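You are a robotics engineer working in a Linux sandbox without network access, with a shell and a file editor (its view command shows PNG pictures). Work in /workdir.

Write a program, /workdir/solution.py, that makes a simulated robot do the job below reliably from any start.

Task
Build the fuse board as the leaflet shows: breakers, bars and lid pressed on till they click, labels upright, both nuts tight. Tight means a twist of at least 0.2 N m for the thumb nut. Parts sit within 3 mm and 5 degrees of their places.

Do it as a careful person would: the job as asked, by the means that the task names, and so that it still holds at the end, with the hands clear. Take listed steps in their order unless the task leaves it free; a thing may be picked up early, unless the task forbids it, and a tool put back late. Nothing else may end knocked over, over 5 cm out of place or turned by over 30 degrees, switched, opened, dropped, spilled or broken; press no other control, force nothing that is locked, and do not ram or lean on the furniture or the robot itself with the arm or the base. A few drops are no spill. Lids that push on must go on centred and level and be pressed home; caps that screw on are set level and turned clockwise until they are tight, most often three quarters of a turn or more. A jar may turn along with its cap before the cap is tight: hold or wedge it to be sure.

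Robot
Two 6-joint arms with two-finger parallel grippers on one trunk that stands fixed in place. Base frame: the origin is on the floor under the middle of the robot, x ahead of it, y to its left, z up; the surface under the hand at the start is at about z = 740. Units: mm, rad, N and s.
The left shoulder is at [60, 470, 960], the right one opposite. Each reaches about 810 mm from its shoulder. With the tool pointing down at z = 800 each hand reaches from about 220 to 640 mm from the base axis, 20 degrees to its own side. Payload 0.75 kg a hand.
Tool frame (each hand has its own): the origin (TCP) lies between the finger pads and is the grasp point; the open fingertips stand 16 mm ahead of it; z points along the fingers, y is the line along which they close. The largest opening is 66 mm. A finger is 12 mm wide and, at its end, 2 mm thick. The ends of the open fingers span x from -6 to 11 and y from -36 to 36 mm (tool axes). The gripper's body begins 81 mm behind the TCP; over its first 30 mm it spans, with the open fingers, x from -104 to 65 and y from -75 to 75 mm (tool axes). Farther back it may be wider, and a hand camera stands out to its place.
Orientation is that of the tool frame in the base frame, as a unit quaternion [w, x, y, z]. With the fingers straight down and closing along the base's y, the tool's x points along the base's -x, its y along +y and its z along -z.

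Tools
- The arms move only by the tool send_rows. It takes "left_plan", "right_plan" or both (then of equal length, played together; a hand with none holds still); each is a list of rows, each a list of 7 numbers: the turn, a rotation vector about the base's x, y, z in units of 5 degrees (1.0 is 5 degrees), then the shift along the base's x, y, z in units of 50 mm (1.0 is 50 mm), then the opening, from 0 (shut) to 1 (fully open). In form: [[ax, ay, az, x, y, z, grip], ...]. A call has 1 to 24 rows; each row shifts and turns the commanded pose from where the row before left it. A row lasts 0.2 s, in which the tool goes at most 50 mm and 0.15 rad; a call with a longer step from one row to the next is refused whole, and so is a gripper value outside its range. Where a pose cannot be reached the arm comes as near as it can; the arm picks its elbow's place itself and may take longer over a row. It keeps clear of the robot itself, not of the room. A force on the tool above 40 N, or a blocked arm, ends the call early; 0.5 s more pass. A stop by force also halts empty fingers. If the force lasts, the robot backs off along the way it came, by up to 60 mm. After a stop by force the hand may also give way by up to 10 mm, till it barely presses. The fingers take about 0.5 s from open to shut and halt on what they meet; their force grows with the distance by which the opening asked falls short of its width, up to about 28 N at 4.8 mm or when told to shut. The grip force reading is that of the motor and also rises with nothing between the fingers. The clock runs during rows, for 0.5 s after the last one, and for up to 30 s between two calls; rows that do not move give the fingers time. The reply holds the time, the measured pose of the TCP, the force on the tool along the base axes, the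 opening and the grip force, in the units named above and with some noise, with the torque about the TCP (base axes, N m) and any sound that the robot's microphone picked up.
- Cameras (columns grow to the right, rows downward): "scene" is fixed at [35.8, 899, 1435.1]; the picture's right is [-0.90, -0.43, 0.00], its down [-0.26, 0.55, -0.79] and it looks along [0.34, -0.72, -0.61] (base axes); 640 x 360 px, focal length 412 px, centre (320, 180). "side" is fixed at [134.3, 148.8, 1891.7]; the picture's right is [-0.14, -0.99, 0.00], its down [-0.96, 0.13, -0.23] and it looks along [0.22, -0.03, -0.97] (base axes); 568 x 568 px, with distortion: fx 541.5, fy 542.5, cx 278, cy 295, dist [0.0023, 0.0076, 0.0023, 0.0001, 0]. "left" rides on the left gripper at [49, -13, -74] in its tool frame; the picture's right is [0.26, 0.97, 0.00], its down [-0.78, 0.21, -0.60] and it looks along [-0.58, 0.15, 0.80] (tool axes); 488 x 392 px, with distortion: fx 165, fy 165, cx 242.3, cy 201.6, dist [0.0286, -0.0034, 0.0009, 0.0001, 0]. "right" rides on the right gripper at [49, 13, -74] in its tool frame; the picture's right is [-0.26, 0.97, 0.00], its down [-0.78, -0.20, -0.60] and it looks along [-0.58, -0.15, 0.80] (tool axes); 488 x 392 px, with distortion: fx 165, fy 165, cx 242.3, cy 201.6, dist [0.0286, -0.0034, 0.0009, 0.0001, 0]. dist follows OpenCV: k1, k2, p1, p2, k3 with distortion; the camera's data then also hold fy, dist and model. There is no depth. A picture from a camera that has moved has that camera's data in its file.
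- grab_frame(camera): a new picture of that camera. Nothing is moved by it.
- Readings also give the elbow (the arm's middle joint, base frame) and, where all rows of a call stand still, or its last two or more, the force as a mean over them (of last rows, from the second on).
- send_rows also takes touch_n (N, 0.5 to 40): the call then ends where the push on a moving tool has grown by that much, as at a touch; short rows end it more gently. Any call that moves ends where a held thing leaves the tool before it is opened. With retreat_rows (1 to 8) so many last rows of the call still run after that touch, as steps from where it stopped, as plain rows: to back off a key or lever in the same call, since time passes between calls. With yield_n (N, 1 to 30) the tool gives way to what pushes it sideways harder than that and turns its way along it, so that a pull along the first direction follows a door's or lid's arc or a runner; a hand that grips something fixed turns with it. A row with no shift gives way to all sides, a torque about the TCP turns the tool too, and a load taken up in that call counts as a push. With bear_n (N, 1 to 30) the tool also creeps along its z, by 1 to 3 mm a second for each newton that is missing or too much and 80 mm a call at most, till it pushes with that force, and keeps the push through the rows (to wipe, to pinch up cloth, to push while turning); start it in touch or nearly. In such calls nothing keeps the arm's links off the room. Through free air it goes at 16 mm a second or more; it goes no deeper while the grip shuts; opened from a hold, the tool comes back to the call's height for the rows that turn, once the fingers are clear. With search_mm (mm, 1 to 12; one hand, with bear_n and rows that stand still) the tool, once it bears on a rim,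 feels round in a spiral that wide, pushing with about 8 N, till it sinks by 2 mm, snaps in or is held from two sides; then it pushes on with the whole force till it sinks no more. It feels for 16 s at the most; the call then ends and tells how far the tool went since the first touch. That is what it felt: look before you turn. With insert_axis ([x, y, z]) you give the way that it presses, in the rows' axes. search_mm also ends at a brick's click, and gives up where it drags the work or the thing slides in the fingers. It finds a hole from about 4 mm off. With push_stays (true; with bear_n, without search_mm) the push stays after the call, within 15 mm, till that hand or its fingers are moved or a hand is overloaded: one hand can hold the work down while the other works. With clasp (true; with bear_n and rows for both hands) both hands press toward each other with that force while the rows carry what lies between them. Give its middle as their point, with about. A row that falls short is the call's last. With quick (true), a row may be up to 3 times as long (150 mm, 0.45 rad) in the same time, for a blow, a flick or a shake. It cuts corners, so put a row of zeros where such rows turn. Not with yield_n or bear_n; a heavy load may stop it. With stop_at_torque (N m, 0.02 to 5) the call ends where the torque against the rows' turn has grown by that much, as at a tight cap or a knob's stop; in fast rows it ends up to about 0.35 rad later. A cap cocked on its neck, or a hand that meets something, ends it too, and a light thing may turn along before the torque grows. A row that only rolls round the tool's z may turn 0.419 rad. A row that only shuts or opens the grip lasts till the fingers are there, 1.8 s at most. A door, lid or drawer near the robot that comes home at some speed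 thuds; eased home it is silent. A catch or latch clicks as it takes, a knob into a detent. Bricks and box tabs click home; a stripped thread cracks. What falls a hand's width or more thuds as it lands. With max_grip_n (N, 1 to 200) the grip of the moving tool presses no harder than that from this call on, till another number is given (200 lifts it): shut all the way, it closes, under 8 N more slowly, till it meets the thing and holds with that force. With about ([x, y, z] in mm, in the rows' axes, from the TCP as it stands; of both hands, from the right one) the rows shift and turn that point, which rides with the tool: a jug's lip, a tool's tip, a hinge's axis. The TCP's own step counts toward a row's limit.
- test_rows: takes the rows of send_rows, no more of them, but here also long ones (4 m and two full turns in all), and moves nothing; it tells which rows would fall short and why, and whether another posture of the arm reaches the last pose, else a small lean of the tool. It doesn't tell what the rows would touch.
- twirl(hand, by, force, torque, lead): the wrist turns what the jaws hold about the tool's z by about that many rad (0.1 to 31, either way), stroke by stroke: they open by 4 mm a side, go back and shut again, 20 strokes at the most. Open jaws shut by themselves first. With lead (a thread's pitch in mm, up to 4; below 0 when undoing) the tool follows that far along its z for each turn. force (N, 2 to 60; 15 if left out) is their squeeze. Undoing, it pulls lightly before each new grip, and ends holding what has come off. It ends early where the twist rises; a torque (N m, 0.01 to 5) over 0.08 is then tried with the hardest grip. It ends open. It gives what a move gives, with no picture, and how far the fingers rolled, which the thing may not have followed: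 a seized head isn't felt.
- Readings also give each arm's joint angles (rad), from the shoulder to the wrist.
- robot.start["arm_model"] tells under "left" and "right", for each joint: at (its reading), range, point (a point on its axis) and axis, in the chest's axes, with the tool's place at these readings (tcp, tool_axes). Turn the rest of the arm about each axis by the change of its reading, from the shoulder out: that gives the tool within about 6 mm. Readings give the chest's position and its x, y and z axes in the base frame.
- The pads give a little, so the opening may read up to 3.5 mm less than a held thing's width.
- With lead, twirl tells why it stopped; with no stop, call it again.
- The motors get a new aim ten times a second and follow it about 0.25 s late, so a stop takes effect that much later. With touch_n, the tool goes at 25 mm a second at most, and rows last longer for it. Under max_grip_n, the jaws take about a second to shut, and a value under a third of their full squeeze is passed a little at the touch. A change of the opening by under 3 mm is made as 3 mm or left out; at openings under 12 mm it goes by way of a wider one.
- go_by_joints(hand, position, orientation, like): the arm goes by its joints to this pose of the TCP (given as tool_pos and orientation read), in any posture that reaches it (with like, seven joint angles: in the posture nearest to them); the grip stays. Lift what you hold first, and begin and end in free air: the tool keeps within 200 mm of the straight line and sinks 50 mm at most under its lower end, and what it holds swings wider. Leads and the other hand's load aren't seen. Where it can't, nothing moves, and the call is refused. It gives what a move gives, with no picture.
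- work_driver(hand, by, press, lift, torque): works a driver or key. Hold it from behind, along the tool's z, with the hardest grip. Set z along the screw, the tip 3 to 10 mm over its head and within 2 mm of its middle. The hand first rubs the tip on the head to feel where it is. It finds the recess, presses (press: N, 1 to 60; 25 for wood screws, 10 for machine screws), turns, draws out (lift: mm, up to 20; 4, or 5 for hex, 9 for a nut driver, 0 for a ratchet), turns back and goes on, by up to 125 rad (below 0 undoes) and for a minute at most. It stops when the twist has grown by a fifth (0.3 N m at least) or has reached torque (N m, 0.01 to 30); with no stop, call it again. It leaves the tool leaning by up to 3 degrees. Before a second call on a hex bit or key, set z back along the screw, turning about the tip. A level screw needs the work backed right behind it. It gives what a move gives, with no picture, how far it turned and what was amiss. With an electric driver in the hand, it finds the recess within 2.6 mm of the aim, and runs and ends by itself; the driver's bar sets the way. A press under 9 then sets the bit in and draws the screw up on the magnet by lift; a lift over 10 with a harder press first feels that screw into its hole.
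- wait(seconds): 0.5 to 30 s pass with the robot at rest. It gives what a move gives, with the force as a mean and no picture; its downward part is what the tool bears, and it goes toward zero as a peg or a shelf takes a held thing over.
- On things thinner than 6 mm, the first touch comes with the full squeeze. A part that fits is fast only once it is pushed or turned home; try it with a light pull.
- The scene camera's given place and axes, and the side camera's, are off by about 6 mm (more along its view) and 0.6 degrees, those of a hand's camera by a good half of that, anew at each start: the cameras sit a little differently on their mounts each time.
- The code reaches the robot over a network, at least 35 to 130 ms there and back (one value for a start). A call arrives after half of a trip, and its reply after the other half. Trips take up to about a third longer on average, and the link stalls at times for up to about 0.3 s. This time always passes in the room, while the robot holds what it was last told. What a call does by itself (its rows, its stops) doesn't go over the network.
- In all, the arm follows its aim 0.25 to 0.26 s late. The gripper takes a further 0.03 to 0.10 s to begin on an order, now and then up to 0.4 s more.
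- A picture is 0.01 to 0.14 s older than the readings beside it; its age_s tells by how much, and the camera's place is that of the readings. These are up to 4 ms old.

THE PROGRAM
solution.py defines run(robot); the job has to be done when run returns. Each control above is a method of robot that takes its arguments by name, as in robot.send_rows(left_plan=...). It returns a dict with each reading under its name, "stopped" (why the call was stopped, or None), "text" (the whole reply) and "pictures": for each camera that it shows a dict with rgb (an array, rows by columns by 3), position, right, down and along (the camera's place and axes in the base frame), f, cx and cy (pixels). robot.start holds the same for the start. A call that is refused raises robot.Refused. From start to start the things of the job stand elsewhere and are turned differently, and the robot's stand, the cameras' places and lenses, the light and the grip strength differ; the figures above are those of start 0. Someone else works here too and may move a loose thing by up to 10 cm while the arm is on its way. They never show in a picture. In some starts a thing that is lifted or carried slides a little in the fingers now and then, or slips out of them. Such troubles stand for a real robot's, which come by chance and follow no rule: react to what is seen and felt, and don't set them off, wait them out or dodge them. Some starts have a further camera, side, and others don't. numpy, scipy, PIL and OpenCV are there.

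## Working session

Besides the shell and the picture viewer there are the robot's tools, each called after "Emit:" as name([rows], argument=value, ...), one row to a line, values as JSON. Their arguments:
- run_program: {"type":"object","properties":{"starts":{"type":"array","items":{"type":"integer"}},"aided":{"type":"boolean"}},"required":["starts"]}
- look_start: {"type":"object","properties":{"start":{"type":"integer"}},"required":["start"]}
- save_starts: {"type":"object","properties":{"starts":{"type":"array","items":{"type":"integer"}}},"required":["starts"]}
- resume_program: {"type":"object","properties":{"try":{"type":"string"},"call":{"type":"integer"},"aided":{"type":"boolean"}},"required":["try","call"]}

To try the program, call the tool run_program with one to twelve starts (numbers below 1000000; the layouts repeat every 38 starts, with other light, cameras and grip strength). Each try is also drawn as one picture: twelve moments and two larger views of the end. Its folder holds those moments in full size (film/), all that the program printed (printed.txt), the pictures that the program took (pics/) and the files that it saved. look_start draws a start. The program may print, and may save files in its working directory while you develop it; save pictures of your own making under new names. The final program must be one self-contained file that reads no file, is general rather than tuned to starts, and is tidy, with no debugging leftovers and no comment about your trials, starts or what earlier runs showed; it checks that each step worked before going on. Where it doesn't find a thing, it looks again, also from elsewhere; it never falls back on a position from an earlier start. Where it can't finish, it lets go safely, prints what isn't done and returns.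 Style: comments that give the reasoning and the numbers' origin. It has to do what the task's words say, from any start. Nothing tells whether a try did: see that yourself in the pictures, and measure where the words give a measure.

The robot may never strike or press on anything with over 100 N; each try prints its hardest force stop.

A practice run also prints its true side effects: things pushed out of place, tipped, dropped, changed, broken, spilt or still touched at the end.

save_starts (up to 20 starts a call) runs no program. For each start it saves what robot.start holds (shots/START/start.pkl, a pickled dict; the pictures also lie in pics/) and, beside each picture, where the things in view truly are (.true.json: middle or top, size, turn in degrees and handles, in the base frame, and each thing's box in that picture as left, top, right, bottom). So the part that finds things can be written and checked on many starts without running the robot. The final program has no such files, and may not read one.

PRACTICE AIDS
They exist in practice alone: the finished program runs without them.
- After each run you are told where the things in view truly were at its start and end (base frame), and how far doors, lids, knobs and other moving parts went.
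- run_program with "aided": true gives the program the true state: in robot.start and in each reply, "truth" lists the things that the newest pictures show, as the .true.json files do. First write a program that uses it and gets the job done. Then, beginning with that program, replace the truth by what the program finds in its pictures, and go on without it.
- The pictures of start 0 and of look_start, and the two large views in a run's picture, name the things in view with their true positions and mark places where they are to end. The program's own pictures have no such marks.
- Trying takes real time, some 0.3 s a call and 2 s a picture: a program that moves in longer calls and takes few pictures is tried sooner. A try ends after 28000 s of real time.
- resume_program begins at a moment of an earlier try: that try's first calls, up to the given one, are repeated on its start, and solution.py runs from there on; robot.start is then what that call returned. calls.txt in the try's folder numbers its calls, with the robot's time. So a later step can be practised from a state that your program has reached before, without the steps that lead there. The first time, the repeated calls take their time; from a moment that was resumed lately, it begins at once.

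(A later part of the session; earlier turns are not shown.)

```bash
cd /workdir && cat src/70_job.py
```

```text
# ---------------------------------------------------------------- the job

# By kind: the height over its seat at which it is lined up, the height at which it can first catch on a rim,
# the height at which the fingers must have room to let it go, and whether it clicks.
Fit = collections.namedtuple('Fit', 'over entry loose clicks')
FITS = {'grommet': Fit(45, 23, 2, False), 'neutral': Fit(34, 8.8, 3, True), 'earth': Fit(34, 8.8, 3, True),
        'comb': Fit(42, 8.3, 5, False), 'sleeve': Fit(75, 53, 2, False), 'cover': Fit(45, 13, 2, False),
        'nut': Fit(35, 10.6, 7, False), 'lid': Fit(36, 5.1, 2, True),
        **{kind: Fit(85, 33.3, 2, True) for kind in MODULES}}
# A module comes down this far aside, clear of its neighbour and of the comb's trough.
MODULE_ASIDE = np.array([2, -3, 0])
# Breakers click at about 20 N and bars at 25 N; the robot stops by itself at 40 N.
PUSHES = 12, 20, 27, 34
# Twice the twist that the task asks for, since the arm feels it only to some tenths.
TWIST = 0.4
# The places on the mat at which the first pictures are aimed, then those for a further search.
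SURVEY = ([('right', x, y) for x, y in ((0, -400), (-200, -400), (-200, -180), (-40, -200))]
          + [('left', x, y) for x, y in ((-70, 60), (-200, 70), (-200, 330), (0, 330))])
BEAT = np.array([(x, y, 0) for x in (-220, -70, 80) for y in (-400, -250, -90, 70, 230, 390)], float)


def way_out(T):
    """As near to straight up as the open fingers can go without brushing what is between them."""
    return unit(Z - T[:3, 1] * T[2, 1])


class Job:
    def __init__(self, robot):
        self.robot, self.scene = robot, Scene()
        self.belief, self.housing = self.scene.belief, self.scene.housing
        self.arms = {name: Arm(robot, self.scene, name) for name in self.scene.hands}
        self.parked, self.in_hand, self.sky = set(), None, None

    # ------------------------------------------------------------ moving about

    def park(self, arm):
        if arm.name not in self.parked:
            arm.travel(self.scene.base.T @ pose(DOWN, (300, -450 * arm.tool.side, 1030)), self.sky, OPEN)
            self.parked.add(arm.name)

    def use(self, name):
        """An arm to work with, once the other is out of its way."""
        self.park(self.arms['left' if name == 'right' else 'right'])
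        self.parked.discard(name)
        return self.arms[name]

    # ------------------------------------------------------------ looking

    def view_from(self, point, sight, charge, name=None):
        """Takes a hand, the named one if it can, to where a point lies at sight in its frame. Returns its arm."""
        planner = Planner(self.scene)
        wanted = [other == name if name else other not in self.parked for other in planner.names]
        name, T = planner.pointing(point, sight, OPEN, 0, charge - np.c_[wanted] * (20 if name else 2))
        arm = self.use(name)
        arm.travel(T, self.sky, OPEN)
        return arm

    def view_of(self, point, heading, name=None):
        """A view from 180 mm above, with the camera facing about that way."""
        return self.view_from(point, Z * 180, 3 * ATTITUDES[:, :2, 0] @ (np.cos(heading), np.sin(heading)), name)

    def view_aslant(self, point, name):
        """A close view between the open fingers, about 50 degrees off the vertical."""
        sight = np.array([-35, 0, 55])
        return self.view_from(point, sight, 25 * np.abs(ATTITUDES[:, 2] @ unit(sight) + 0.65), name)

    def survey(self):
        scene, shots, evidence = self.scene, [], []
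        for name, arm in self.arms.items():
            scene.see(arm.hand, self.robot.start['pictures'][name])
            arm.sync()
        self.sky = Room(scene.hazards + [Thing('clutter', np.eye(4))])
        for name, x, y in SURVEY:
            arm = self.view_of(np.array([x, y, 0]), 0, name)
            shots.append((arm.hand, self.robot.grab_frame(camera=arm.name)['pictures'][arm.name]))
            scene.see(*shots[-1])
        # The first pictures are fitted once more with all that the later ones taught about the arms.
        for shot in shots:
            view = scene.see(*shot).view
            view.freeze()
            evidence.append(Evidence(view))
        for arm in self.arms.values():
            arm.note(arm.reply)
        Search(scene, evidence).find(scene.parts)
        self.seek(scene.parts, np.array([80, -330, 0]), 3, evidence)

    def seek(self, parts, near, views, evidence=()):
        """Looks for lost parts from ever new places, beginning near a point."""
        evidence, near = list(evidence), near * (1, 1, 0)
        places = [near, near, *BEAT[np.argsort(norm(BEAT - near, axis=1))]]
        for k, point in enumerate(places[:views]):
            if all(part.local is not None for part in parts):
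                return
            try:
                view = self.view_of(point, 2.4 * k + dice.normal(0, 0.3)).look().view
            except Trouble:
                continue
            view.freeze()
            evidence.append(Evidence(view))
            if len(evidence) > 1:
                Search(self.scene, evidence[-4:], fallen=True).find(parts)

    def look(self, arm):
        """Takes a picture. Loose parts that have gone from their places are sought in it anew."""
        edges = arm.look()
        doubtful = [part for part in self.scene.loose if part is not self.in_hand
                    and edges.agreement(part)[1] < 0.25 * edges.agreement(part)[0] - 5]
        if doubtful:
            search = Search(self.scene, [Evidence(edges.view)], fallen=True)
            search.explain([thing for thing in self.scene.things if thing not in doubtful])
            gone = [part for part in doubtful if search.judge(part)[0] < 0]
            for part in gone:
                part.lose()
            search.find(gone)
        return edges

    def confirm(self, part, view, guesses):
        """Tells whether a picture shows a part at one of some poses. If not, the part is sought in all of it."""
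        search = Search(self.scene, [Evidence(view)], fallen=True)
        part.lose()
        search.explain(self.scene.things)
        if any(search.judge(Thing(part.kind, T))[0] > 0 and search.take(part, T, 0.45) for T in guesses):
            return True
        search.find([part])
        return False

    def check_hold(self, arm, part, doubt):
        """Looks how the part now lies in the fingers, where it may have slid."""
        self.belief.loosen(part, doubt)
        edges = self.look(arm)
        shown, matched = edges.agreement(part)
        if matched < 0.35 * shown:
            before = self.belief.memory()
            self.belief.loosen(part, spreads((6, 1, 6), (3, 15, 3)))
            self.belief.seek(edges.view, self.scene.things, [part], 0.8)
            shown, again = self.belief.fit([edges.view], self.scene.things, [part])[0].agreement(part)
            if again < max(1.3 * matched, 0.3 * shown):
                self.belief.recall(before)

    def touched(self, arm):
        """A push bends the arm in ways that its readings don't tell."""
        self.belief.loosen(arm.tool, np.repeat([0, 0.003], 6))

    # ------------------------------------------------------------ picking and placing

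    def pick(self, leg):
        arm, part = self.use(leg.hand), leg.part
        part.local = leg.start
        T = part.T @ leg.grasp
        arm.travel(arm.above(T, Planner(self.scene, part).room, HOVER, way_out(T)), self.sky, OPEN)
        self.belief.admit(part, spreads(3, 4))
        if not self.confirm(part, self.look(arm).view, [part.T]):
            raise Trouble(f'the {part.kind} is not where it was')
        T, room = part.T @ leg.grasp, Planner(self.scene, part).room
        leeway = room.leeway(T[None], np.array([min(leg.width + PLAY, OPEN)]))[0]
        # The spare room is shared between the fingers' insides and outsides.
        opening = min(leg.width + PLAY + (0, 2, 4, 7, 10)[leeway], OPEN)
        height = (arm.tool.T - T)[:3, 3] @ way_out(T)
        arm.line(shifted(T, way_out(T) * 0.75 * height), speed=10, grip=opening / OPEN)
        arm.line(T, speed=10)
        if norm(gap(arm.tool.T, T)[:3]) > 2:
            arm.line(T, speed=10)
        blocked = norm(gap(arm.tool.T, T)[:3]) > 4.5
        if not blocked:
            arm.jaws(0)
        # The pads give by up to 3.5 mm.
        if blocked or not -5 < arm.hand.opening - leg.width < 3:
            arm.jaws(opening)
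            arm.line(arm.above(arm.tool.T, room, HOVER, way_out(T)))
            raise Trouble(f'the fingers missed the {part.kind}')
        # The jaws bring the part to their middle.
        local = inv(arm.tool.T) @ part.T
        part.local, part.parent = shifted(local, -Y * place(local @ leg.grasp, PADS)[1]), arm.tool
        arm.hand.held = part
        self.belief.admit(part, spreads(1.5, 2.5))
        return arm, room

    def release(self, arm, room, spare):
        part = arm.hand.held
        arm.press(arm.tool.T, 0, rows=2, rest=0)
        T = part.T
        arm.jaws(arm.hand.opening + spare)
        part.local, part.parent, arm.hand.held = T, self.scene.bench, None
        self.belief.admit(part, spreads(1.5, 3))
        arm.line(arm.above(arm.tool.T, room, HOVER, way_out(arm.tool.T)), speed=16)

    def put(self, arm, spot, room):
        part = arm.hand.held
        arm.travel(arm.above(spot @ inv(part.local), room, 25), self.sky)
        self.check_hold(arm, part, spreads(1.5, 3))
        arm.line(shifted(spot, Z * 15) @ inv(part.local), shifted(spot, -Z * 1.5) @ inv(part.local), speed=9)
        if part.middle[2] - place(spot, part.shape.middle)[2] > 5:
            raise Trouble(f'something is under the {part.kind}')
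        self.release(arm, room, PLAY + 4)
        part.local = room.settle(part.shape, SET_DOWN.get(part.kind, UPRIGHT), part.T[None])[0]

    def recover(self):
        """Frees the hands: a part that has fallen counts as lost, one that is still held is put down."""
        for h, arm in enumerate(self.arms.values()):
            for attempt in range(4):
                part = arm.hand.held
                if part is None:
                    break
                with contextlib.suppress(Trouble):
                    arm.jaws(0)
                    if arm.hand.opening < 4:
                        part.lose()
                        arm.hand.held = None
                        break
                    planner, so_far = Planner(self.scene, part), np.where(np.arange(2) == h, 0, np.inf)[:, None]
                    grasp, width = inv(part.local)[None], np.array([arm.hand.opening])
                    self.put(arm, planner.any_spot(grasp, width, so_far, part.middle)[2], planner.room)

    def let_go(self, arm):
        """Lowers a part that could not be put down properly onto whatever is under it."""
        part = arm.hand.held
        if part:
            room = Planner(self.scene, part).room
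            arm.line(shifted(arm.tool.T, -Z * room.headroom(place(part.T, part.shape.skin), 0, 0)), speed=9)
            self.release(arm, room, PLAY + 4)

    def make_room(self, part):
        """Moves the nearest loose part that keeps the fingers from this one, or else just the nearest."""
        others = sorted((other for other in self.scene.loose if other is not part),
                        key=lambda other: other.shape.outside(place(inv(other.T), part.middle)[None])[0])[:5]
        freeing = []
        for other in others:
            T, other.local = other.local, None
            freeing += [other] * int(Planner(self.scene, part).can_pick())
            other.local = T
        for other in freeing + others:
            with contextlib.suppress(Trouble):
                leg = Planner(self.scene, other).leg_aside(part.middle)
                break
        else:
            raise Trouble(f'there is no way to bring the {part.kind} to its seat')
        self.in_hand = leg.part
        try:
            arm, room = self.pick(leg)
            self.put(arm, leg.goal, room)
        finally:
            self.in_hand = part

    # ------------------------------------------------------------ seating

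    def push(self, arm, T):
        """Presses down at T, ever harder, till it clicks. Tells whether it did."""
        clicks = arm.clicks
        for force in PUSHES:
            arm.press(shifted(T, Z * (arm.tool.T - T)[2, 3]), force)
            if arm.clicks > clicks:
                break
        self.touched(arm)
        return arm.clicks > clicks

    def insert(self, arm, seat, room):
        """Brings the held part into its seat and lets it go. Tells whether it clicked."""
        part, clicks, pushes = arm.hand.held, arm.clicks, 0
        fit, aside = FITS[part.kind], MODULE_ASIDE * (part.kind in MODULES)

        def at(height, shift=0):
            return shifted(seat.T, Z * height + shift) @ inv(part.local)

        def height():
            return part.middle[2] - place(seat.T, part.shape.middle)[2]

        arm.travel(at(fit.over, 1.5 * aside), self.sky)
        self.check_hold(arm, part, spreads(1.5, 3))
        # The arm is too soft to slide a part about on a rim, so one that catches is lifted and tried again.
        for attempt in range(12):
            dither = np.r_[dice.normal(0, 0.6, 2), 0] * (attempt > 2)
            arm.line(*[at(fit.over - 6, aside)] * (attempt == 0), at(fit.entry + 8, aside + dither), speed=12)
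            self.check_hold(arm, part, spreads(0.7, 1.5))
            arm.line(at(fit.entry + 4, aside + dither), speed=4)
            arm.line(at(fit.entry + 1, aside + dither), at(max(fit.entry - 9, -1), aside + dither), speed=4)
            if fit.entry > 12 and height() < fit.entry - 3:
                arm.line(at(max(fit.entry - 14, 1), dither), at(-1, dither), speed=6)
            if not fit.clicks:
                if height() > 2:
                    arm.press(shifted(at(0), Z * height()), 5)
                if height() < min(fit.entry - 2, fit.loose + 3):
                    break
            elif height() < 10:
                pushes += 1
                if arm.clicks > clicks or self.push(arm, at(0)) or (pushes > 1 and height() < fit.entry - 2):
                    break
            self.touched(arm)
        else:
            raise Trouble(f'the {part.kind} does not go into its seat')
        self.release(arm, room, PLAY + 1)
        return arm.clicks > clicks

    def thumb(self, part):
        """Presses a part that lies in its seat with the shut fingertips. Returns the arm and whether it clicked."""
        top = (4, 0, NOSE_TOP) if part.kind in MODULES else (0, 0, 2 * part.shape.middle[2])
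        planner = Planner(self.scene)
        name, T = planner.pointing(place(part.T, top) + Z * 5, FINGERTIP, 0, 30, 0)
        arm, grasp = self.use(name), inv(part.T) @ shifted(T, -Z * 5)
        arm.travel(arm.above(T, planner.room, 20), self.sky, 0)
        self.look(arm)
        arm.line(shifted(part.T @ grasp, Z * 12), part.T @ grasp, speed=7)
        clicked = self.push(arm, part.T @ grasp)
        arm.press(arm.tool.T, 0, rows=2, rest=0)
        arm.line(arm.above(arm.tool.T, planner.room, HOVER), speed=16)
        self.belief.loosen(part, spreads((0.5, 0.5, 3), 2))
        return arm, clicked

    def misfit(self, part, seat):
        """How far a part is from its seat: across and upward in mm, and in degrees."""
        shift = part.middle - place(seat.T, part.shape.middle)
        if part.kind in ROUND:
            return norm(shift[:2]), shift[2], np.arccos(min(abs(part.T[2, 2]), 1)) / DEG
        return norm(shift[:2]), shift[2], min(norm(gap(T, part.T)[3:]) for T in seat.T @ ways_round(part.kind)) / DEG

    def lies_in(self, arm, part, seat, clicked):
        """Looks whether a part that was let go is over its seat and below the rim."""
        edges = self.look(arm)
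        shown, matched = edges.agreement(part)
        if matched < 0.55 * shown + 3:
            T = part.T
            self.confirm(part, edges.view, [T, seat.T])
            if part.local is None and clicked:
                part.local = T
        if part.local is None:
            raise Trouble(f'the {part.kind} is not to be seen at its seat')
        if not clicked and part.kind != 'nut' and self.misfit(part, seat)[1] > 1:
            # A picture from above tells little of heights.
            self.belief.loosen(part, spreads((0, 0, 1.5), 0))
            self.look(self.view_aslant(part.middle, arm.name))
        across, up, turn = self.misfit(part, seat)
        return across < 3 and turn < 8 and up < FITS[part.kind].entry - 1.5

    def screw(self, nut, seat):
        """Turns a nut down in bouts of about two turns, with a look between them, till it is tight."""
        planner, stops, idle = Planner(self.scene, nut), 0, 0
        name, poses = planner.strokes(seat.T)
        arm, poses = self.use(name), inv(seat.T) @ poses
        turns = (len(poses) - 1) * 5 / 360
        arm.travel(arm.above(nut.T @ poses[0], planner.room, 25), self.sky, NUT_OPENING)
        lowest = np.inf
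        for bout in range(9):
            self.belief.loosen(nut, spreads((0.3, 0.3, 1.5), 0.5))
            self.look(arm)
            up = self.misfit(nut, seat)[1]
            idle, lowest = idle + 1 if up > lowest - 0.5 else 0, min(lowest, up)
            # It is tight when the twist has stopped it twice down on the cover, or the pads only slip there.
            if up < 1.5 and (stops > 1 or idle > 2):
                return
            if idle > 2:
                break
            stroke = shifted(seat.T @ poses, Z * max(up, 0))
            if bout:
                arm.line(*shifted(stroke[:0:-3], Z * 25), speed=48)
            arm.line(shifted(stroke[0], Z * 15), stroke[0], speed=12)
            try:
                for k in range(1 if stops else int(np.ceil(2 / turns))):
                    if k:
                        arm.follow(arm.tool.joints(stroke[::-1]), 48, rest=0)
                    arm.jaws(0)
                    if abs(arm.hand.opening - 25) > 3:
                        raise Trouble('the fingers missed the nut')
                    # The thread's pitch is 1 mm.
                    up = max(up - turns, 0)
                    stroke = shifted(seat.T @ poses, Z * up)
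                    if not arm.twist(stroke, TWIST):
                        stops += 1
                        break
                    stops = 0
                    arm.jaws(NUT_OPENING)
            finally:
                arm.jaws(NUT_OPENING)
                arm.line(shifted(arm.tool.T, Z * 28), speed=14)
            if not arm.in_step:
                arm.sync()
            nut.local = shifted(seat.T, Z * up)
        raise Trouble('the nut does not go down')

    def finish(self, arm, part, seat, clicked):
        """Checks a part that was let go at its seat, and does what is left to do. Tells whether it is home."""
        if not self.lies_in(arm, part, seat, clicked) and not clicked:
            return False
        if FITS[part.kind].clicks and not clicked:
            arm, clicked = self.thumb(part)
            if not self.lies_in(arm, part, seat, clicked) and not clicked:
                return False
        if part.kind == 'nut':
            part.local = shifted(seat.T, Z * self.misfit(part, seat)[1])
            self.screw(part, seat)
        across, up, turn = self.misfit(part, seat)
        if part.kind == 'grommet' and 1.8 < up < 5:
            # Only its underside has a groove, 3 mm deep. So it stands on its head.
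            part.local = part.T @ overturned('grommet')
        return clicked or (not FITS[part.kind].clicks and across < 3 and up <= 1.8 and turn < 5)

    # ------------------------------------------------------------ the steps

    def plan(self, parts, seat):
        fit = FITS[parts[0].kind]
        for skews in SKEWS:
            leg = min((Planner(self.scene, part).first_leg(shifted(seat.T, Z * fit.loose), fit.over, skews)
                       for part in parts), key=lambda leg: leg.cost)
            if np.isfinite(leg.cost):
                break
        return leg

    def advance(self, kind, seat):
        """Takes a part of this kind one leg further. Tells whether it is then home."""
        parts = [self.in_hand] if self.in_hand else [p for p in self.scene.parts if p.kind == kind and p.seat is None]
        if all(part.local is None for part in parts):
            self.seek(parts[:1], np.zeros(3) if parts[0].last is None else parts[0].last, len(BEAT) + 2)
        parts = [part for part in parts if part.local is not None]
        if not parts:
            raise Trouble(f'no {kind} is to be seen')
        leg = self.plan(parts, seat)
        if not np.isfinite(leg.cost):
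            self.make_room(leg.part)
            return False
        self.in_hand = leg.part
        seat = Frame(inv(self.housing.T) @ shifted(leg.goal, -Z * FITS[kind].loose), self.housing)
        arm, room = self.pick(leg)
        if not leg.last:
            self.put(arm, leg.goal, room)
            return False
        return self.finish(arm, leg.part, seat, self.insert(arm, seat, room))

    def mount(self, kind, seat):
        self.in_hand = None
        for _ in range(14):
            try:
                if self.advance(kind, seat):
                    part = self.in_hand
                    part.local, part.parent, part.seat = inv(self.housing.T) @ part.T, self.housing, seat
                    self.belief.admit(part, spreads(0.5, 0.7))
                    return True
            except Trouble as trouble:
                print(f'{kind}: {trouble}')
                self.recover()
        return False

    def build(self):
        left = list(SEATS)
        try:
            self.survey()
            while left and self.mount(left[0][0], Frame(left[0][1], self.housing)):
                left.pop(0)
        except Trouble as trouble:
            print(trouble)
        for arm in self.arms.values():
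            with contextlib.suppress(Trouble):
                self.let_go(arm)
                self.park(arm)
        print('Not done: ' + ', '.join(kind for kind, _ in left) if left else 'The fuse board is built.')


def run(robot):
    Job(robot).build()
```

```bash
cd /workdir && cat src/60_plan.py src/48_room.py
```

```text
# ---------------------------------------------------------------- planning

BAR_HOLDS = ([(Y, 55.5, (x, 0, 19), abs(x) / 4) for x in (0, 2.5, -2.5)] + [(X, 13.4, (0, 0, 19), 0.5)]
             + [(Z, 33.4, (x, 0, 16.7), 2) for x in (2.5, -2.5)])
# Where a part may be held: the line along which the jaws close, its width there, the middle of the pads, and a
# cost. Holds beside the middle keep the fingertips off the mat where a thin part lies flat.
HOLDS = {
    **{kind: [(X, 44.2, (0, y, 58.5), 0.6 * (y != 0)) for y in (0, 3 * slots, -3 * slots)]
       + [(Y, 18 * slots - 1.5, (0, 0, 56), 1)]
       + [(Z, 47.3, (x, y, 23.6), 3) for x in (33, -33) for y in (3 * slots, -3 * slots)] for kind, (slots, _) in MODULES.items()},
    'neutral': BAR_HOLDS, 'earth': BAR_HOLDS,
    'grommet': [(X, 12.6, (0, 0, z), 0) for z in (13.5, 9)]
    + [(axis, width, (x, 0, 11.2), 0.5) for axis, width in ((Y, 28.5), (Z, 22.4)) for x in (2.5, -2.5)],
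    'sleeve': [(X, 15.8, (0, y, z), abs(y) / 4) for y in (0, 2.5, -2.5) for z in (10, 30)] + [(Z, 39.8, (0, 0, 19.9), 4)],
    'nut': [(X, 25.3, (0, 0, z), 0) for z in (5.5, 10.5)] + [(Z, NUT_HEIGHT, (0, 0, 8), 4)],
    # The comb's teeth leave room for a finger only at the ends of its spine. A tooth serves to set it upright.
    'comb': [(X, 9.8, (0, y, 19.5), 0) for y in (75.5, -75.5)] + [(Y, 7.2, (13, y, 23.2), 6) for y in (9, -9)]
    + [(Z, 23.8, (2, 0, 11.9), 2)],
    'cover': [(X, 8.4, (x, 0, 43), 0) for x in (FIN_X, -FIN_X)],
    'lid': [(X, 57.3, (0, y, 14), abs(y) / 10) for y in (0, 25, -25, 50, -50)],
}
ROUND = 'sleeve', 'nut'
# The ways in which a part may be put down between two legs, if more than upright.
SET_DOWN = {'grommet': UPRIGHT + ON_END + ON_SIDE, 'neutral': UPRIGHT + ON_END, 'earth': UPRIGHT + ON_END,
            'sleeve': UPRIGHT * 3 + ON_SIDE[:1], **{kind: UPRIGHT + ON_SIDE for kind in MODULES}}
# A leg is one pick and one place. Costs are in the same units: risk and time, by judgement.
LEG_COST, CRAMP_COSTS = 8, np.array([np.inf, 7, 3, 1, 0])
HOVER, NUT_OPENING = 40, 36
# Square grasps are tried first, then those that are askew by these degrees as well.
SKEWS = (0,), (0, 7, -7, 13, -13)
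DOWN = np.diag([-1., 1, -1])
ATTITUDES = np.array([rot(spin(2, towards * DEG) @ X * lean * DEG) @ spin(2, yaw * DEG) @ DOWN
                      for lean in range(0, 64, 7) for towards in range(0, 360, 15) for yaw in range(0, 360, 30)])


def overturned(kind):
    """The turn that stands a part on its head in the same place."""
    middle = SHAPES[kind].middle
    return pose(p=middle) @ pose(rot(X * np.pi)) @ pose(p=-middle)


def spins(kind):
    """Turns of a round part, which make no difference to it. Half a turn will do: the jaws are alike."""
    return pose(spin(2, np.arange(0, 180, 15) * DEG if kind in ROUND else np.zeros(1)))


def ways_round(kind):
    """The ways round in which a part fits its seat. Labels, levers and the comb's teeth leave only one."""
    if kind in ROUND:
        return np.vstack([spins(kind), overturned(kind) @ spins(kind)])
    return np.array([np.eye(4)] + [HALF_TURN] * (kind in ('grommet', 'neutral', 'earth', 'blank', 'cover', 'lid')))


@functools.cache
def grasps_of(kind, skews):
    """The poses of the tool in a part's frame at which only the pads meet the part, with width and cost.
    Jaws that close askew by a few degrees still hold by friction, and each degree adds 3 mm to the reach."""
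    found, angles = [], np.arange(0, 360, 7.5) * DEG
    for (axis, width, point, cost), sense, skew in itertools.product(HOLDS[kind], (1, -1), skews):
        across = np.roll(axis, 1)
        R = rot(np.outer(angles, axis)) @ np.c_[np.cross(sense * axis, across), sense * axis, across]
        R = R @ spin(0, skew * DEG)
        poses, width = pose(R, point - R @ PADS), width / np.cos(skew * DEG) + 0.12 * abs(skew)
        points = place(poses, balls_at(min(width + PLAY, OPEN)))
        clear = (SHAPES[kind].outside(points.reshape(-1, 3)).reshape(len(poses), -1) > RADII + 0.3).all(1)
        found += [(T, width, cost + (skew / 6) ** 2) for T in poses[clear]]
    return tuple(np.array(column) for column in zip(*found))


# A hand takes a part, which lies at start, in a grasp and brings it to goal: its seat, if the leg is the last.
Leg = collections.namedtuple('Leg', 'cost hand part start grasp width goal last')


class Planner:
    """Weighs poses of the hands among all things but one part, and finds that part's way to its seat."""

    def __init__(self, scene, part=None):
        self.scene, self.part, self.names = scene, part, list(scene.hands)
        self.room = Room([thing for thing in scene.things if thing is not part] + scene.hazards)

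    def effort(self, T, widths, rise):
        """The cost for either hand of being at poses T, and of coming there from rise mm above."""
        slack = np.array([hand.tool.slack(T, rise) for hand in self.scene.hands.values()])
        leeway, some = np.zeros(len(T), int), np.flatnonzero(slack.max(0) > 0)
        leeway[some] = self.room.leeway(T[some], np.minimum(np.broadcast_to(widths, len(T))[some] + PLAY, OPEN))
        # Best are fingers that point down, jaws that close level and a camera that looks down on the work.
        bearing = 4 * (1 + T[:, 2, 2]) + 6 * T[:, 2, 1] ** 2 + 2 * (1 + T[:, 2, :3] @ (-0.6, 0, 0.8))
        return np.where(slack > 0, bearing + CRAMP_COSTS[leeway] + 3 * np.exp(-np.abs(slack) / 0.08), np.inf)

    def costs(self, poses, grasps, widths, rise=HOVER):
        """The effort by hand, pose of the part and grasp."""
        flat = poses.reshape(-1, 4, 4)
        down, skew = (flat[:, 2, :3] @ grasps[:, :3, k].T for k in (2, 1))
        i, j = np.nonzero((down < -0.25) & (np.abs(skew) < 0.75))
        costs = np.full((2, len(flat), len(grasps)), np.inf, np.float32)
        costs[:, i, j] = self.effort(flat[i] @ grasps[j], widths[j], rise)
        return costs.reshape(2, *poses.shape[:-2], len(grasps))

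    def spots(self, count):
        """Random poses of the part on bare mat, most of them where both arms reach, and the cost of each."""
        shape, tries = self.part.shape, 12 * count
        R = spin(2, dice.uniform(0, 7, tries)) @ dice.choice(SET_DOWN.get(self.part.kind, UPRIGHT), tries)
        shoulders = place(self.scene.base.T, SHOULDER * (1, 0, 1))
        middles = np.c_[dice.triangular(MAT[0][0], MAT[0][0], MAT[0][1], tries),
                        shoulders[1] + dice.laplace(0, 150, tries)]
        poses = pose(R, np.c_[middles - (R @ shape.middle)[:, :2], -(R @ shape.hull.T)[:, 2].min(1)])
        points = place(poses, np.vstack([shape.hull, shape.spots[::2]])) * (1, 1, 0)
        on_mat = (SHAPES['mat'].outside(points.reshape(-1, 3) - 4 * Z).reshape(tries, -1) < -3.9).all(1)
        some = np.flatnonzero(on_mat & (self.room.headroom(points, 0, 8) >= 0))[:count]
        return poses[some], 1.0 * (self.room.headroom(points[some], 0, 18) < 0)

    def starts(self):
        """The part's pose, in all turns that are the same to it. One of them has a round part's x level."""
        T = self.part.T
        if self.part.kind in ROUND:
            T = T @ pose(spin(2, np.arctan2(-T[2, 0], T[2, 1])))
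        return T @ spins(self.part.kind)

    def first_leg(self, seat, rise, skews, count=500):
        """The first leg of the cheapest way to a seat, by up to three places on the mat."""
        kind, (grasps, widths, charges) = self.part.kind, grasps_of(self.part.kind, skews)
        starts, seats = self.starts(), seat @ ways_round(kind)
        picking, seating = self.costs(starts, grasps, widths), self.costs(seats, grasps, widths, rise)
        # By hand and grasp: the cost of the rest of the way once the part is held so, and where it goes next.
        direct = seating.min(1)
        onward, via, opening = direct, None, picking.min(1) + charges + LEG_COST
        if (opening + direct).min() > opening.min() + direct.min() + LEG_COST + 2:
            spots, crowding = self.spots(count // 4 if kind in ROUND else count)
            spots = spots[:, None] @ spins(kind)
            there = self.costs(spots, grasps, widths)
            for _ in range(3 * (len(spots) > 0)):
                beyond = (there + (charges + LEG_COST + onward)[:, None, None]).min((0, 2, 3)) + crowding
                via = (there + beyond[:, None, None]).reshape(2, -1, len(grasps))
                onward = np.minimum(direct, via.min(1))
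        h, g = np.unravel_index((opening + onward).argmin(), direct.shape)
        last = direct[h, g] <= onward[h, g]
        goal = seats[seating[h, :, g].argmin()] if last else spots.reshape(-1, 4, 4)[via[h, :, g].argmin()]
        return Leg((opening + onward)[h, g], self.names[h], self.part, starts[picking[h, :, g].argmin()],
                   grasps[g], widths[g], goal, last)

    def any_spot(self, grasps, widths, so_far, shunned):
        """The best hand, grasp and spot for putting the part down, away from a point. so_far is by hand and grasp."""
        spots, crowding = self.spots(400)
        crowding += np.maximum(130 - norm(place(spots, self.part.shape.middle) - shunned, axis=1), 0) / 5
        total = self.costs(spots, grasps, widths) + crowding[:, None] + so_far[:, None]
        if not np.isfinite(total).any():
            raise Trouble(f'there is no place to put the {self.part.kind} down')
        h, s, g = np.unravel_index(total.argmin(), total.shape)
        return h, g, spots[s]

    def leg_aside(self, shunned):
        grasps, widths, charges = grasps_of(self.part.kind, SKEWS[-1])
        starts = self.starts()
        picking = self.costs(starts, grasps, widths)
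        h, g, spot = self.any_spot(grasps, widths, picking.min(1) + charges, shunned)
        return Leg(0, self.names[h], self.part, starts[picking[h, :, g].argmin()], grasps[g], widths[g], spot, False)

    def can_pick(self):
        return np.isfinite(self.costs(self.starts(), *grasps_of(self.part.kind, SKEWS[-1])[:2])).any()

    def pointing(self, point, tip, opening, rise, charge):
        """The best hand and pose for having the tool's point tip at a point. charge adds to the attitudes' costs."""
        T = pose(ATTITUDES, point - ATTITUDES @ tip)
        total = self.effort(T, opening - PLAY, rise) + charge
        if not np.isfinite(total).any():
            raise Trouble(f'no hand reaches {np.round(point)}')
        h, k = np.unravel_index(total.argmin(), total.shape)
        return self.names[h], T[k]

    def strokes(self, seat):
        """The hand and the row of poses, clockwise about a nut's seat, that give the longest stroke."""
        grasps, widths, _ = grasps_of('nut', SKEWS[0])
        grasps = grasps[(place(grasps, PADS)[:, 2] > NUT_HEIGHT / 2 + 1) & (grasps[:, 2, 2] < -0.55)]
        # Two laps, so that no stroke is cut in two where the angles begin anew.
        nuts = seat @ pose(spin(2, -np.arange(0, 720, 5) * DEG))
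        costs = self.costs(nuts, grasps, np.full(len(grasps), NUT_OPENING - PLAY))
        best = 0, None, None
        for h, g in np.ndindex(2, len(grasps)):
            q = self.scene.hands[self.names[h]].tool.joints(nuts @ grasps[g])
            smooth = np.r_[True, np.abs(np.diff(q, axis=0)).max(1) < 0.3]
            fine = np.r_[False, (costs[h, :, g] < 9) & smooth, False]
            for first, end in np.flatnonzero(np.diff(fine)).reshape(-1, 2):
                worth = min(end - first, 48) / (4 + costs[h, first:end, g].mean())
                if worth > best[0] and end - first > 5:
                    spare = max(end - first - 48, 0) // 2
                    best = worth, self.names[h], nuts[first + spare:end - spare] @ grasps[g]
        if not best[0]:
            raise Trouble('no hand can turn the nut')
        return best[1:]


# ---------------------------------------------------------------- room for the hand

def gripper_balls():
    """Balls that fill the gripper: middle in the tool's frame, radius, and the finger (1, -1) that carries it."""
    finger = [(17, 14.5, -48, 11), (10, 16, -70, 12), (-10, 16, -70, 12)]
    for z in (15.5, 12, 8, 3, -3, -10, -18, -26, -35, -45, -55):
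        back, front, inner, outer = (np.interp(-z, (-15.75, 35, 57), ends) for ends in
                                     ((-2.35, -20.7, -28.5), (7.55, 17.8, 18), (0, 5, 6.5), (1.4, 23.1, 24)))
        r = min(int((15.75 - z) / 12), 4)
        finger += [(x, y, z, r) for x in np.linspace(back + r, front - r, int((front - back) / (6 + 2 * r)) + 2)
                   for y in (inner + r, outer - r)]
    rail = [(x, y, -96, 15) for x in (-8, 8) for y in range(-60, 61, 20)]
    camera = [ball for side in (1, -1) for ball in ((54, 14 * side, -82, 17), (32, 10 * side, -95, 15))]
    body = [(-84, 0, -130, 28), (-50, 0, -145, 22), (0, 0, -140, 38), (0, 0, -200, 45)]
    balls = np.array([(x, side * y, z, r, side) for x, y, z, r in finger for side in (1, -1)]
                     + [(*ball, 0) for ball in rail + camera + body], np.float32)
    return balls[:, :3], balls[:, 3].astype(np.int32), balls[:, 4]


BALLS, RADII, CARRIERS = gripper_balls()
# The jaws open by at least this much more than what they hold: twice the error of a move on either side.
PLAY = 6
# The room that a hand may have to spare, in steps.
SPARES = 0, 2, 4, 7


def balls_at(opening):
    return BALLS + np.multiply.outer(np.multiply.outer(opening, CARRIERS / 2), Y).astype(np.float32)


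class Room(Relief):
    """A relief with copies in which all things have grown sideways by 0 to 60 mm."""

    def __init__(self, things):
        super().__init__(things)
        self.grown = np.empty((61, *self.map.shape), np.uint8)
        self.grown[0] = np.clip(self.map + 10.5, 0, 255)
        for k in range(60):
            # Crosses and squares by turns add up to an octagon.
            kernel = cv2.getStructuringElement(cv2.MORPH_RECT if k % 2 else cv2.MORPH_CROSS, (3, 3))
            self.grown[k + 1] = cv2.dilate(self.grown[k], kernel)

    def headroom(self, points, radii, spare):
        """How far the lowest of some balls is above whatever is under it or within spare mm of that."""
        return (points[..., 2] - radii + 10 - self.grown[(radii + spare, *self.cells(points))]).min(-1)

    def leeway(self, T, openings):
        """For hands at many poses: how many of the steps of spare room each has. None means that it collides."""
        steps = np.zeros(len(T), int)
        for first in range(0, len(T), 1000):
            some = np.arange(first, min(first + 1000, len(T)))
            points = place(T[some].astype(np.float32), balls_at(openings[some]))
            for spare in SPARES:
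                free = self.headroom(points, RADII, spare) > 0.3
                some, points = some[free], points[free]
                steps[some] += 1
        return steps
```

```bash
cd /workdir && cat src/45_scene.py src/35_belief.py
```

```text
# ---------------------------------------------------------------- the scene

def first_gain(picture):
    """A guess at the gains that take out a camera's colour cast: the palest things in view are white."""
    pixels = np.asarray(picture['rgb'], float)[::3, ::3].reshape(-1, 3)
    pale = pixels.min(1)
    return RGB[COLOUR['white']] / np.median(pixels[pale >= np.percentile(pale, 96)], 0)


class Hand:
    """What is known of one hand: its pose, the place of its camera, its opening and what it holds."""

    def __init__(self, name, scene):
        self.name, s = name, 1 if name == 'right' else -1
        self.tool = Tool(s, scene.base)
        axes = [(-.256 * s, .9667, 0), (-.776, -.2055 * s, -.5964), (-.5765, -.1527 * s, .8027)]
        self.drawn_mount = pose(Rotation.from_matrix(np.transpose(axes)).as_matrix(), (48.8, 13 * s, -74.5))
        self.mount = Frame(self.drawn_mount, self.tool)
        self.opening, self.held, self.gain, self.pictures, self.seen_at = OPEN, None, None, 0, np.zeros(6)
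        # The joints read 1 to 3 degrees off; the camera sits some 3 mm and 0.3 degrees off its drawn place.
        scene.belief.admit(self.tool, np.repeat([2 * DEG, WANDER], 6))
        scene.belief.admit(self.mount, spreads((3, 2, 4), 0.35))

    def fingers(self):
        """Both blades, then the coarser parts of the gripper, which only serve to mask what they hide."""
        sides = [(side, pose(p=Y * side * self.opening / 2)) for side in (1, -1)]
        return ([Thing(('blade', side), T, self.tool, plain=False) for side, T in sides]
                + [Thing(('knuckle', side), T, self.tool, plain=False) for side, T in sides]
                + [Thing('palm', np.eye(4), self.tool, plain=False)])


class Part(Thing):
    """A part of the board. Its pose is None while it isn't found."""

    def __init__(self, kind):
        super().__init__(kind)
        self.seat, self.last = None, None

    def lose(self):
        self.last, self.local = self.last if self.local is None else self.middle, None


class Scene:
    """All things in the mat's frame, whose origin lies under the middle of the housing."""

    def __init__(self):
        self.belief, self.bench = Belief(), Frame(np.eye(4))
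        # The housing stands within the left arm's reach, on a level table whose top is at z = 740.
        self.base = Frame(pose(p=(-560, -90, -748)))
        self.belief.admit(self.base, spreads((45, 65, 3), (0.1, 0.1, 0.5)))
        self.mat, self.table, self.housing = (Thing(k, np.eye(4), self.bench) for k in ('mat', 'table', 'housing'))
        self.belief.admit(self.housing, spreads((1, 1, 0.1), (0.02, 0.02, 0.2)))
        self.fixed, self.parts = [self.mat, self.table, self.housing], [Part(kind) for kind, _ in SEATS]
        # The leaflet stands behind the housing. It is only kept clear of, as is the robot's own trunk.
        self.hazards = [Thing('leaflet', pose(p=(165, -25, 0)), self.bench), Thing('trunk', np.eye(4), self.base)]
        self.hands = {name: Hand(name, self) for name in ('left', 'right')}

    @property
    def things(self):
        return self.fixed + [part for part in self.parts if part.local is not None]

    @property
    def loose(self):
        return [part for part in self.parts if part.local is not None and part.parent is self.bench]

    @property
    def built(self):
        return self.fixed + [part for part in self.parts if part.seat is not None]

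    def share(self, edges):
        """How much of the fixed things' edges was found; where little of them shows, it counts as a half."""
        shown, matched = sum(edges.agreement(thing) for thing in self.fixed)
        return (matched + 40) / (shown + 80)

    def distrust(self, hand):
        self.belief.loosen(hand.tool, np.repeat([0.7 * DEG, 0], 6))
        self.belief.loosen(hand.mount, spreads(0.5, 0.1))
        self.belief.loosen(self.base, spreads((4, 4, 1), (0.03, 0.03, 0.2)))

    def register(self, view):
        """Finds the mat and the housing in a picture whose camera is still much in doubt. Tells how well."""
        belief, found = self.belief, []
        before = belief.memory()
        for attempt in range(12):
            belief.recall(before)
            # The cover passes for the housing in a blurred picture, so the search starts from several places.
            if attempt:
                belief.apply(dice.multivariate_normal(belief.moved, belief.P, check_valid='ignore'))
            for step in (0.8, 0.25):
                belief.seek(view, self.things, self.fixed, step)
            found.append((self.share(belief.fit([view], self.things, self.fixed, 4)[0]), belief.memory()))
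            if found[-1][0] > 0.56:
                break
        share, after = max(found, key=lambda entry: entry[0])
        belief.recall(after if share > 0.42 else before)
        return share

    def see(self, hand, picture):
        """Corrects the hand and all things that its picture shows. Returns the edges that were sought."""
        belief, tool = self.belief, hand.tool
        tool.q = tool.solve(camera_pose(picture) @ inv(hand.drawn_mount))
        kept = 0.9 * np.exp(-norm(tool.q - hand.seen_at) / 0.5)
        belief.fade(tool, np.repeat([1, kept], 6), WANDER)
        tool.wander, hand.seen_at = tool.wander * kept, tool.q
        view = View(picture, hand.mount, first_gain(picture) if hand.gain is None else hand.gain, hand.fingers())
        sought = self.things
        if hand.pictures == 0:
            belief.seek(view, [], view.riders[:2], 1.2)
            belief.fit([view], [], view.riders[:2], 3)
        if hand.pictures < 4 and hand.held is None:
            sought += view.riders[:2]
        if belief.doubt(hand.mount, self.bench, place(view.T, Z * 200)) > 6:
            self.register(view)
        before = belief.memory()
        edges = belief.fit([view], self.things, sought)[0]
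        if self.share(edges) < 0.3:
            # The mat and the housing aren't where they should be: what is known of this arm may be wrong.
            after, share = belief.memory(), self.share(edges)
            belief.recall(before)
            self.distrust(hand)
            if self.register(view) > share + 0.15:
                edges = belief.fit([view], self.things, sought)[0]
            else:
                belief.recall(after)
        if hand.pictures < 4:
            hand.gain = self.true_gain(view)
            view.balance(hand.gain)
        if hand.pictures < 2:
            # The first pictures are taken from afar, where a wrong edge is easily matched.
            self.distrust(hand)
        hand.pictures += 1
        return edges

    def true_gain(self, view):
        """The gains that give the mat its known colour, averaged with those of the pictures before."""
        grid, _, colour, tones = view.render(self.things, 8)
        mat = colour == COLOUR['mat']
        if mat.sum() < 100:
            return view.gain
        return np.sqrt(view.gain * np.median(tones[mat] / (view.read(grid, view.raw)[mat] + 0.5), 0))
# ---------------------------------------------------------------- what is known, and how well

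class Belief:
    """A Kalman filter over the corrections of frames. The frames hold the means; this holds their covariance."""

    def __init__(self):
        self.slots, self.P, self.moved = {}, np.zeros((0, 0)), np.zeros(0)

    def admit(self, frame, spread):
        """Takes a frame in, or forgets all that was known of it, and leaves it uncertain by spread."""
        if frame not in self.slots:
            self.slots[frame] = slice(len(self.P), len(self.P) + len(spread))
            self.P, self.moved = np.pad(self.P, (0, len(spread))), np.pad(self.moved, (0, len(spread)))
        slot = self.slots[frame]
        self.P[slot], self.P[:, slot] = 0, 0
        self.loosen(frame, spread)

    def loosen(self, frame, spread):
        slot = self.slots[frame]
        self.P[slot, slot] += np.diag(np.square(spread))

    def fade(self, frame, kept, spread):
        """Keeps only a share of what is known of each of a frame's numbers; the rest is drawn anew."""
        slot = self.slots[frame]
        self.P[slot] *= kept[:, None]
        self.P[:, slot] *= kept
        self.loosen(frame, spread * np.sqrt(1 - kept ** 2))

    def memory(self):
        return self.P.copy(), {frame: frame.mean for frame in self.slots}

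    def recall(self, memory):
        self.P, self.moved[:] = memory[0].copy(), 0
        for frame, mean in memory[1].items():
            frame.mean = mean

    def twists(self, frame):
        """How each unknown moves a frame, through its own pose or those of its parents."""
        J = np.zeros((6, len(self.P)))
        while frame is not None:
            if frame in self.slots:
                J[:, self.slots[frame]] = frame.twists()
            frame = frame.parent
        return J

    def doubt(self, frame, other, point):
        """The standard deviation in mm of a point on one frame, seen from another."""
        J = self.twists(frame) - self.twists(other)
        J = J[:3] + np.cross(J[3:].T, point).T
        return np.sqrt(np.trace(J @ self.P @ J.T))

    def apply(self, step):
        for frame, slot in self.slots.items():
            if frame.local is not None:
                frame.correct(step[slot])
        self.moved += step

    def lead(self, frame, other, T):
        """Starts the next fit with frame at pose T relative to other, by the likeliest corrections."""
        for _ in range(3):
            J, p = self.twists(frame) - self.twists(other), frame.T[:3, 3]
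            J[:3] += np.cross(J[3:].T, p).T
            slack = np.diag(spreads(0.3, 0.1) ** 2)
            self.apply(self.P @ J.T @ np.linalg.solve(J @ self.P @ J.T + slack, gap(frame.T, other.T @ T)))

    def seek(self, view, things, sought, step, tries=1500):
        """A coarse search for things that move as one, over all the poses that their doubt allows."""
        edges, frame = Edges(view, things, sought), sought[0]
        if edges.sure.sum() < 25:
            return 0
        J, back = self.twists(frame) - self.twists(view.camera), inv(view.T)
        J[:3] += np.cross(J[3:].T, view.T[:3, 3]).T
        J = np.kron(np.eye(2), back[:3, :3]) @ J
        root = np.linalg.cholesky(J @ self.P @ J.T + 1e-10 * np.eye(6))
        leaders, width = np.zeros((1, 6)), np.median(self.widths(edges, 60))
        for k in range(6):
            parents = leaders[np.arange(tries // 3 if k else tries) % len(leaders)]
            draws = np.vstack([leaders, parents + step * dice.normal(size=parents.shape)])
            moves = pose(rot(draws @ root[3:].T), draws @ root[:3].T)
            marks = edges.contrast(moves, np.clip(width * step / 5, 1.2, 7)) - 0.003 * dot(draws, draws)
            leaders, step = draws[np.argsort(-marks)[:24 >> k // 2]], step * (0.55 if k else 0.35)
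        self.lead(frame, view.camera, moves[marks.argmax()] @ back @ frame.T)
        return marks.max()

    def fit(self, views, things, sought, widest=10.0, rounds=3):
        """Corrects all frames till the edges of the sought things lie on those in the views. Returns the edges."""
        eye, H = np.eye(len(self.P)), np.zeros_like(self.P)
        for k in range(rounds):
            if k in (0, rounds - 1):
                edges = [Edges(view, things, sought) for view in views]
            # The search is as wide as a point's place is in doubt, and narrows to 1.7 px in the last round.
            widths = [1.7 * (self.widths(e, widest) / 1.7) ** (1 - k / (rounds - 1)) for e in edges]
            for e, width in zip(edges, widths):
                e.match(width)
            for _ in range(3):
                H, b = np.zeros_like(self.P), np.zeros(len(self.P))
                for e, width in zip(edges, widths):
                    self.gather(e, width, H, b)
                self.apply(np.linalg.solve(eye + self.P @ H, self.P @ (b + H @ self.moved)) - self.moved)
        self.P = np.linalg.solve(eye + self.P @ H, self.P)
        self.P = (self.P + self.P.T) / 2
        self.moved[:] = 0
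        return edges

    def widths(self, edges, widest):
        edges.target = edges.aim()[1]
        J, camera = edges.errors()[1], self.twists(edges.view.camera)
        variance = np.zeros(len(J))
        for index in np.unique(edges.who):
            D, mine = self.twists(edges.cast[index]) - camera, edges.who == index
            variance[mine] = dot(J[mine] @ (D @ self.P @ D.T), J[mine])
        return np.clip(2 * np.sqrt(variance + 0.6), 1.7, widest)

    def gather(self, edges, width, H, b):
        """Adds one picture's share to the normal equations, thing by thing."""
        (error, J), camera = edges.errors(), self.twists(edges.view.camera)
        # Neighbouring points err alike, so each counts as if good to 0.7 px; far matches count ever less.
        weight = edges.weight / 0.7 ** 2 / (1 + (error / (0.5 * width)) ** 2) ** 2
        for index in np.unique(edges.who):
            thing, mine = edges.cast[index], edges.who == index
            D = self.twists(thing) - camera
            info, push = J[mine].T @ (J[mine] * weight[mine, None]), -J[mine].T @ (weight * error)[mine]
            # Light and the shapes' faults bias a thing's edges as a whole, by about 0.15 mm.
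            bias = np.diag([0.15] * 3 + [0.15 / thing.shape.radius] * 3)
            bias[:3, 3:] = np.cross(thing.middle, bias[3:, 3:]).T
            damp = np.linalg.inv(np.eye(6) + info @ bias @ bias.T)
            H += D.T @ (damp @ info) @ D
            b += D.T @ (damp @ push)
```

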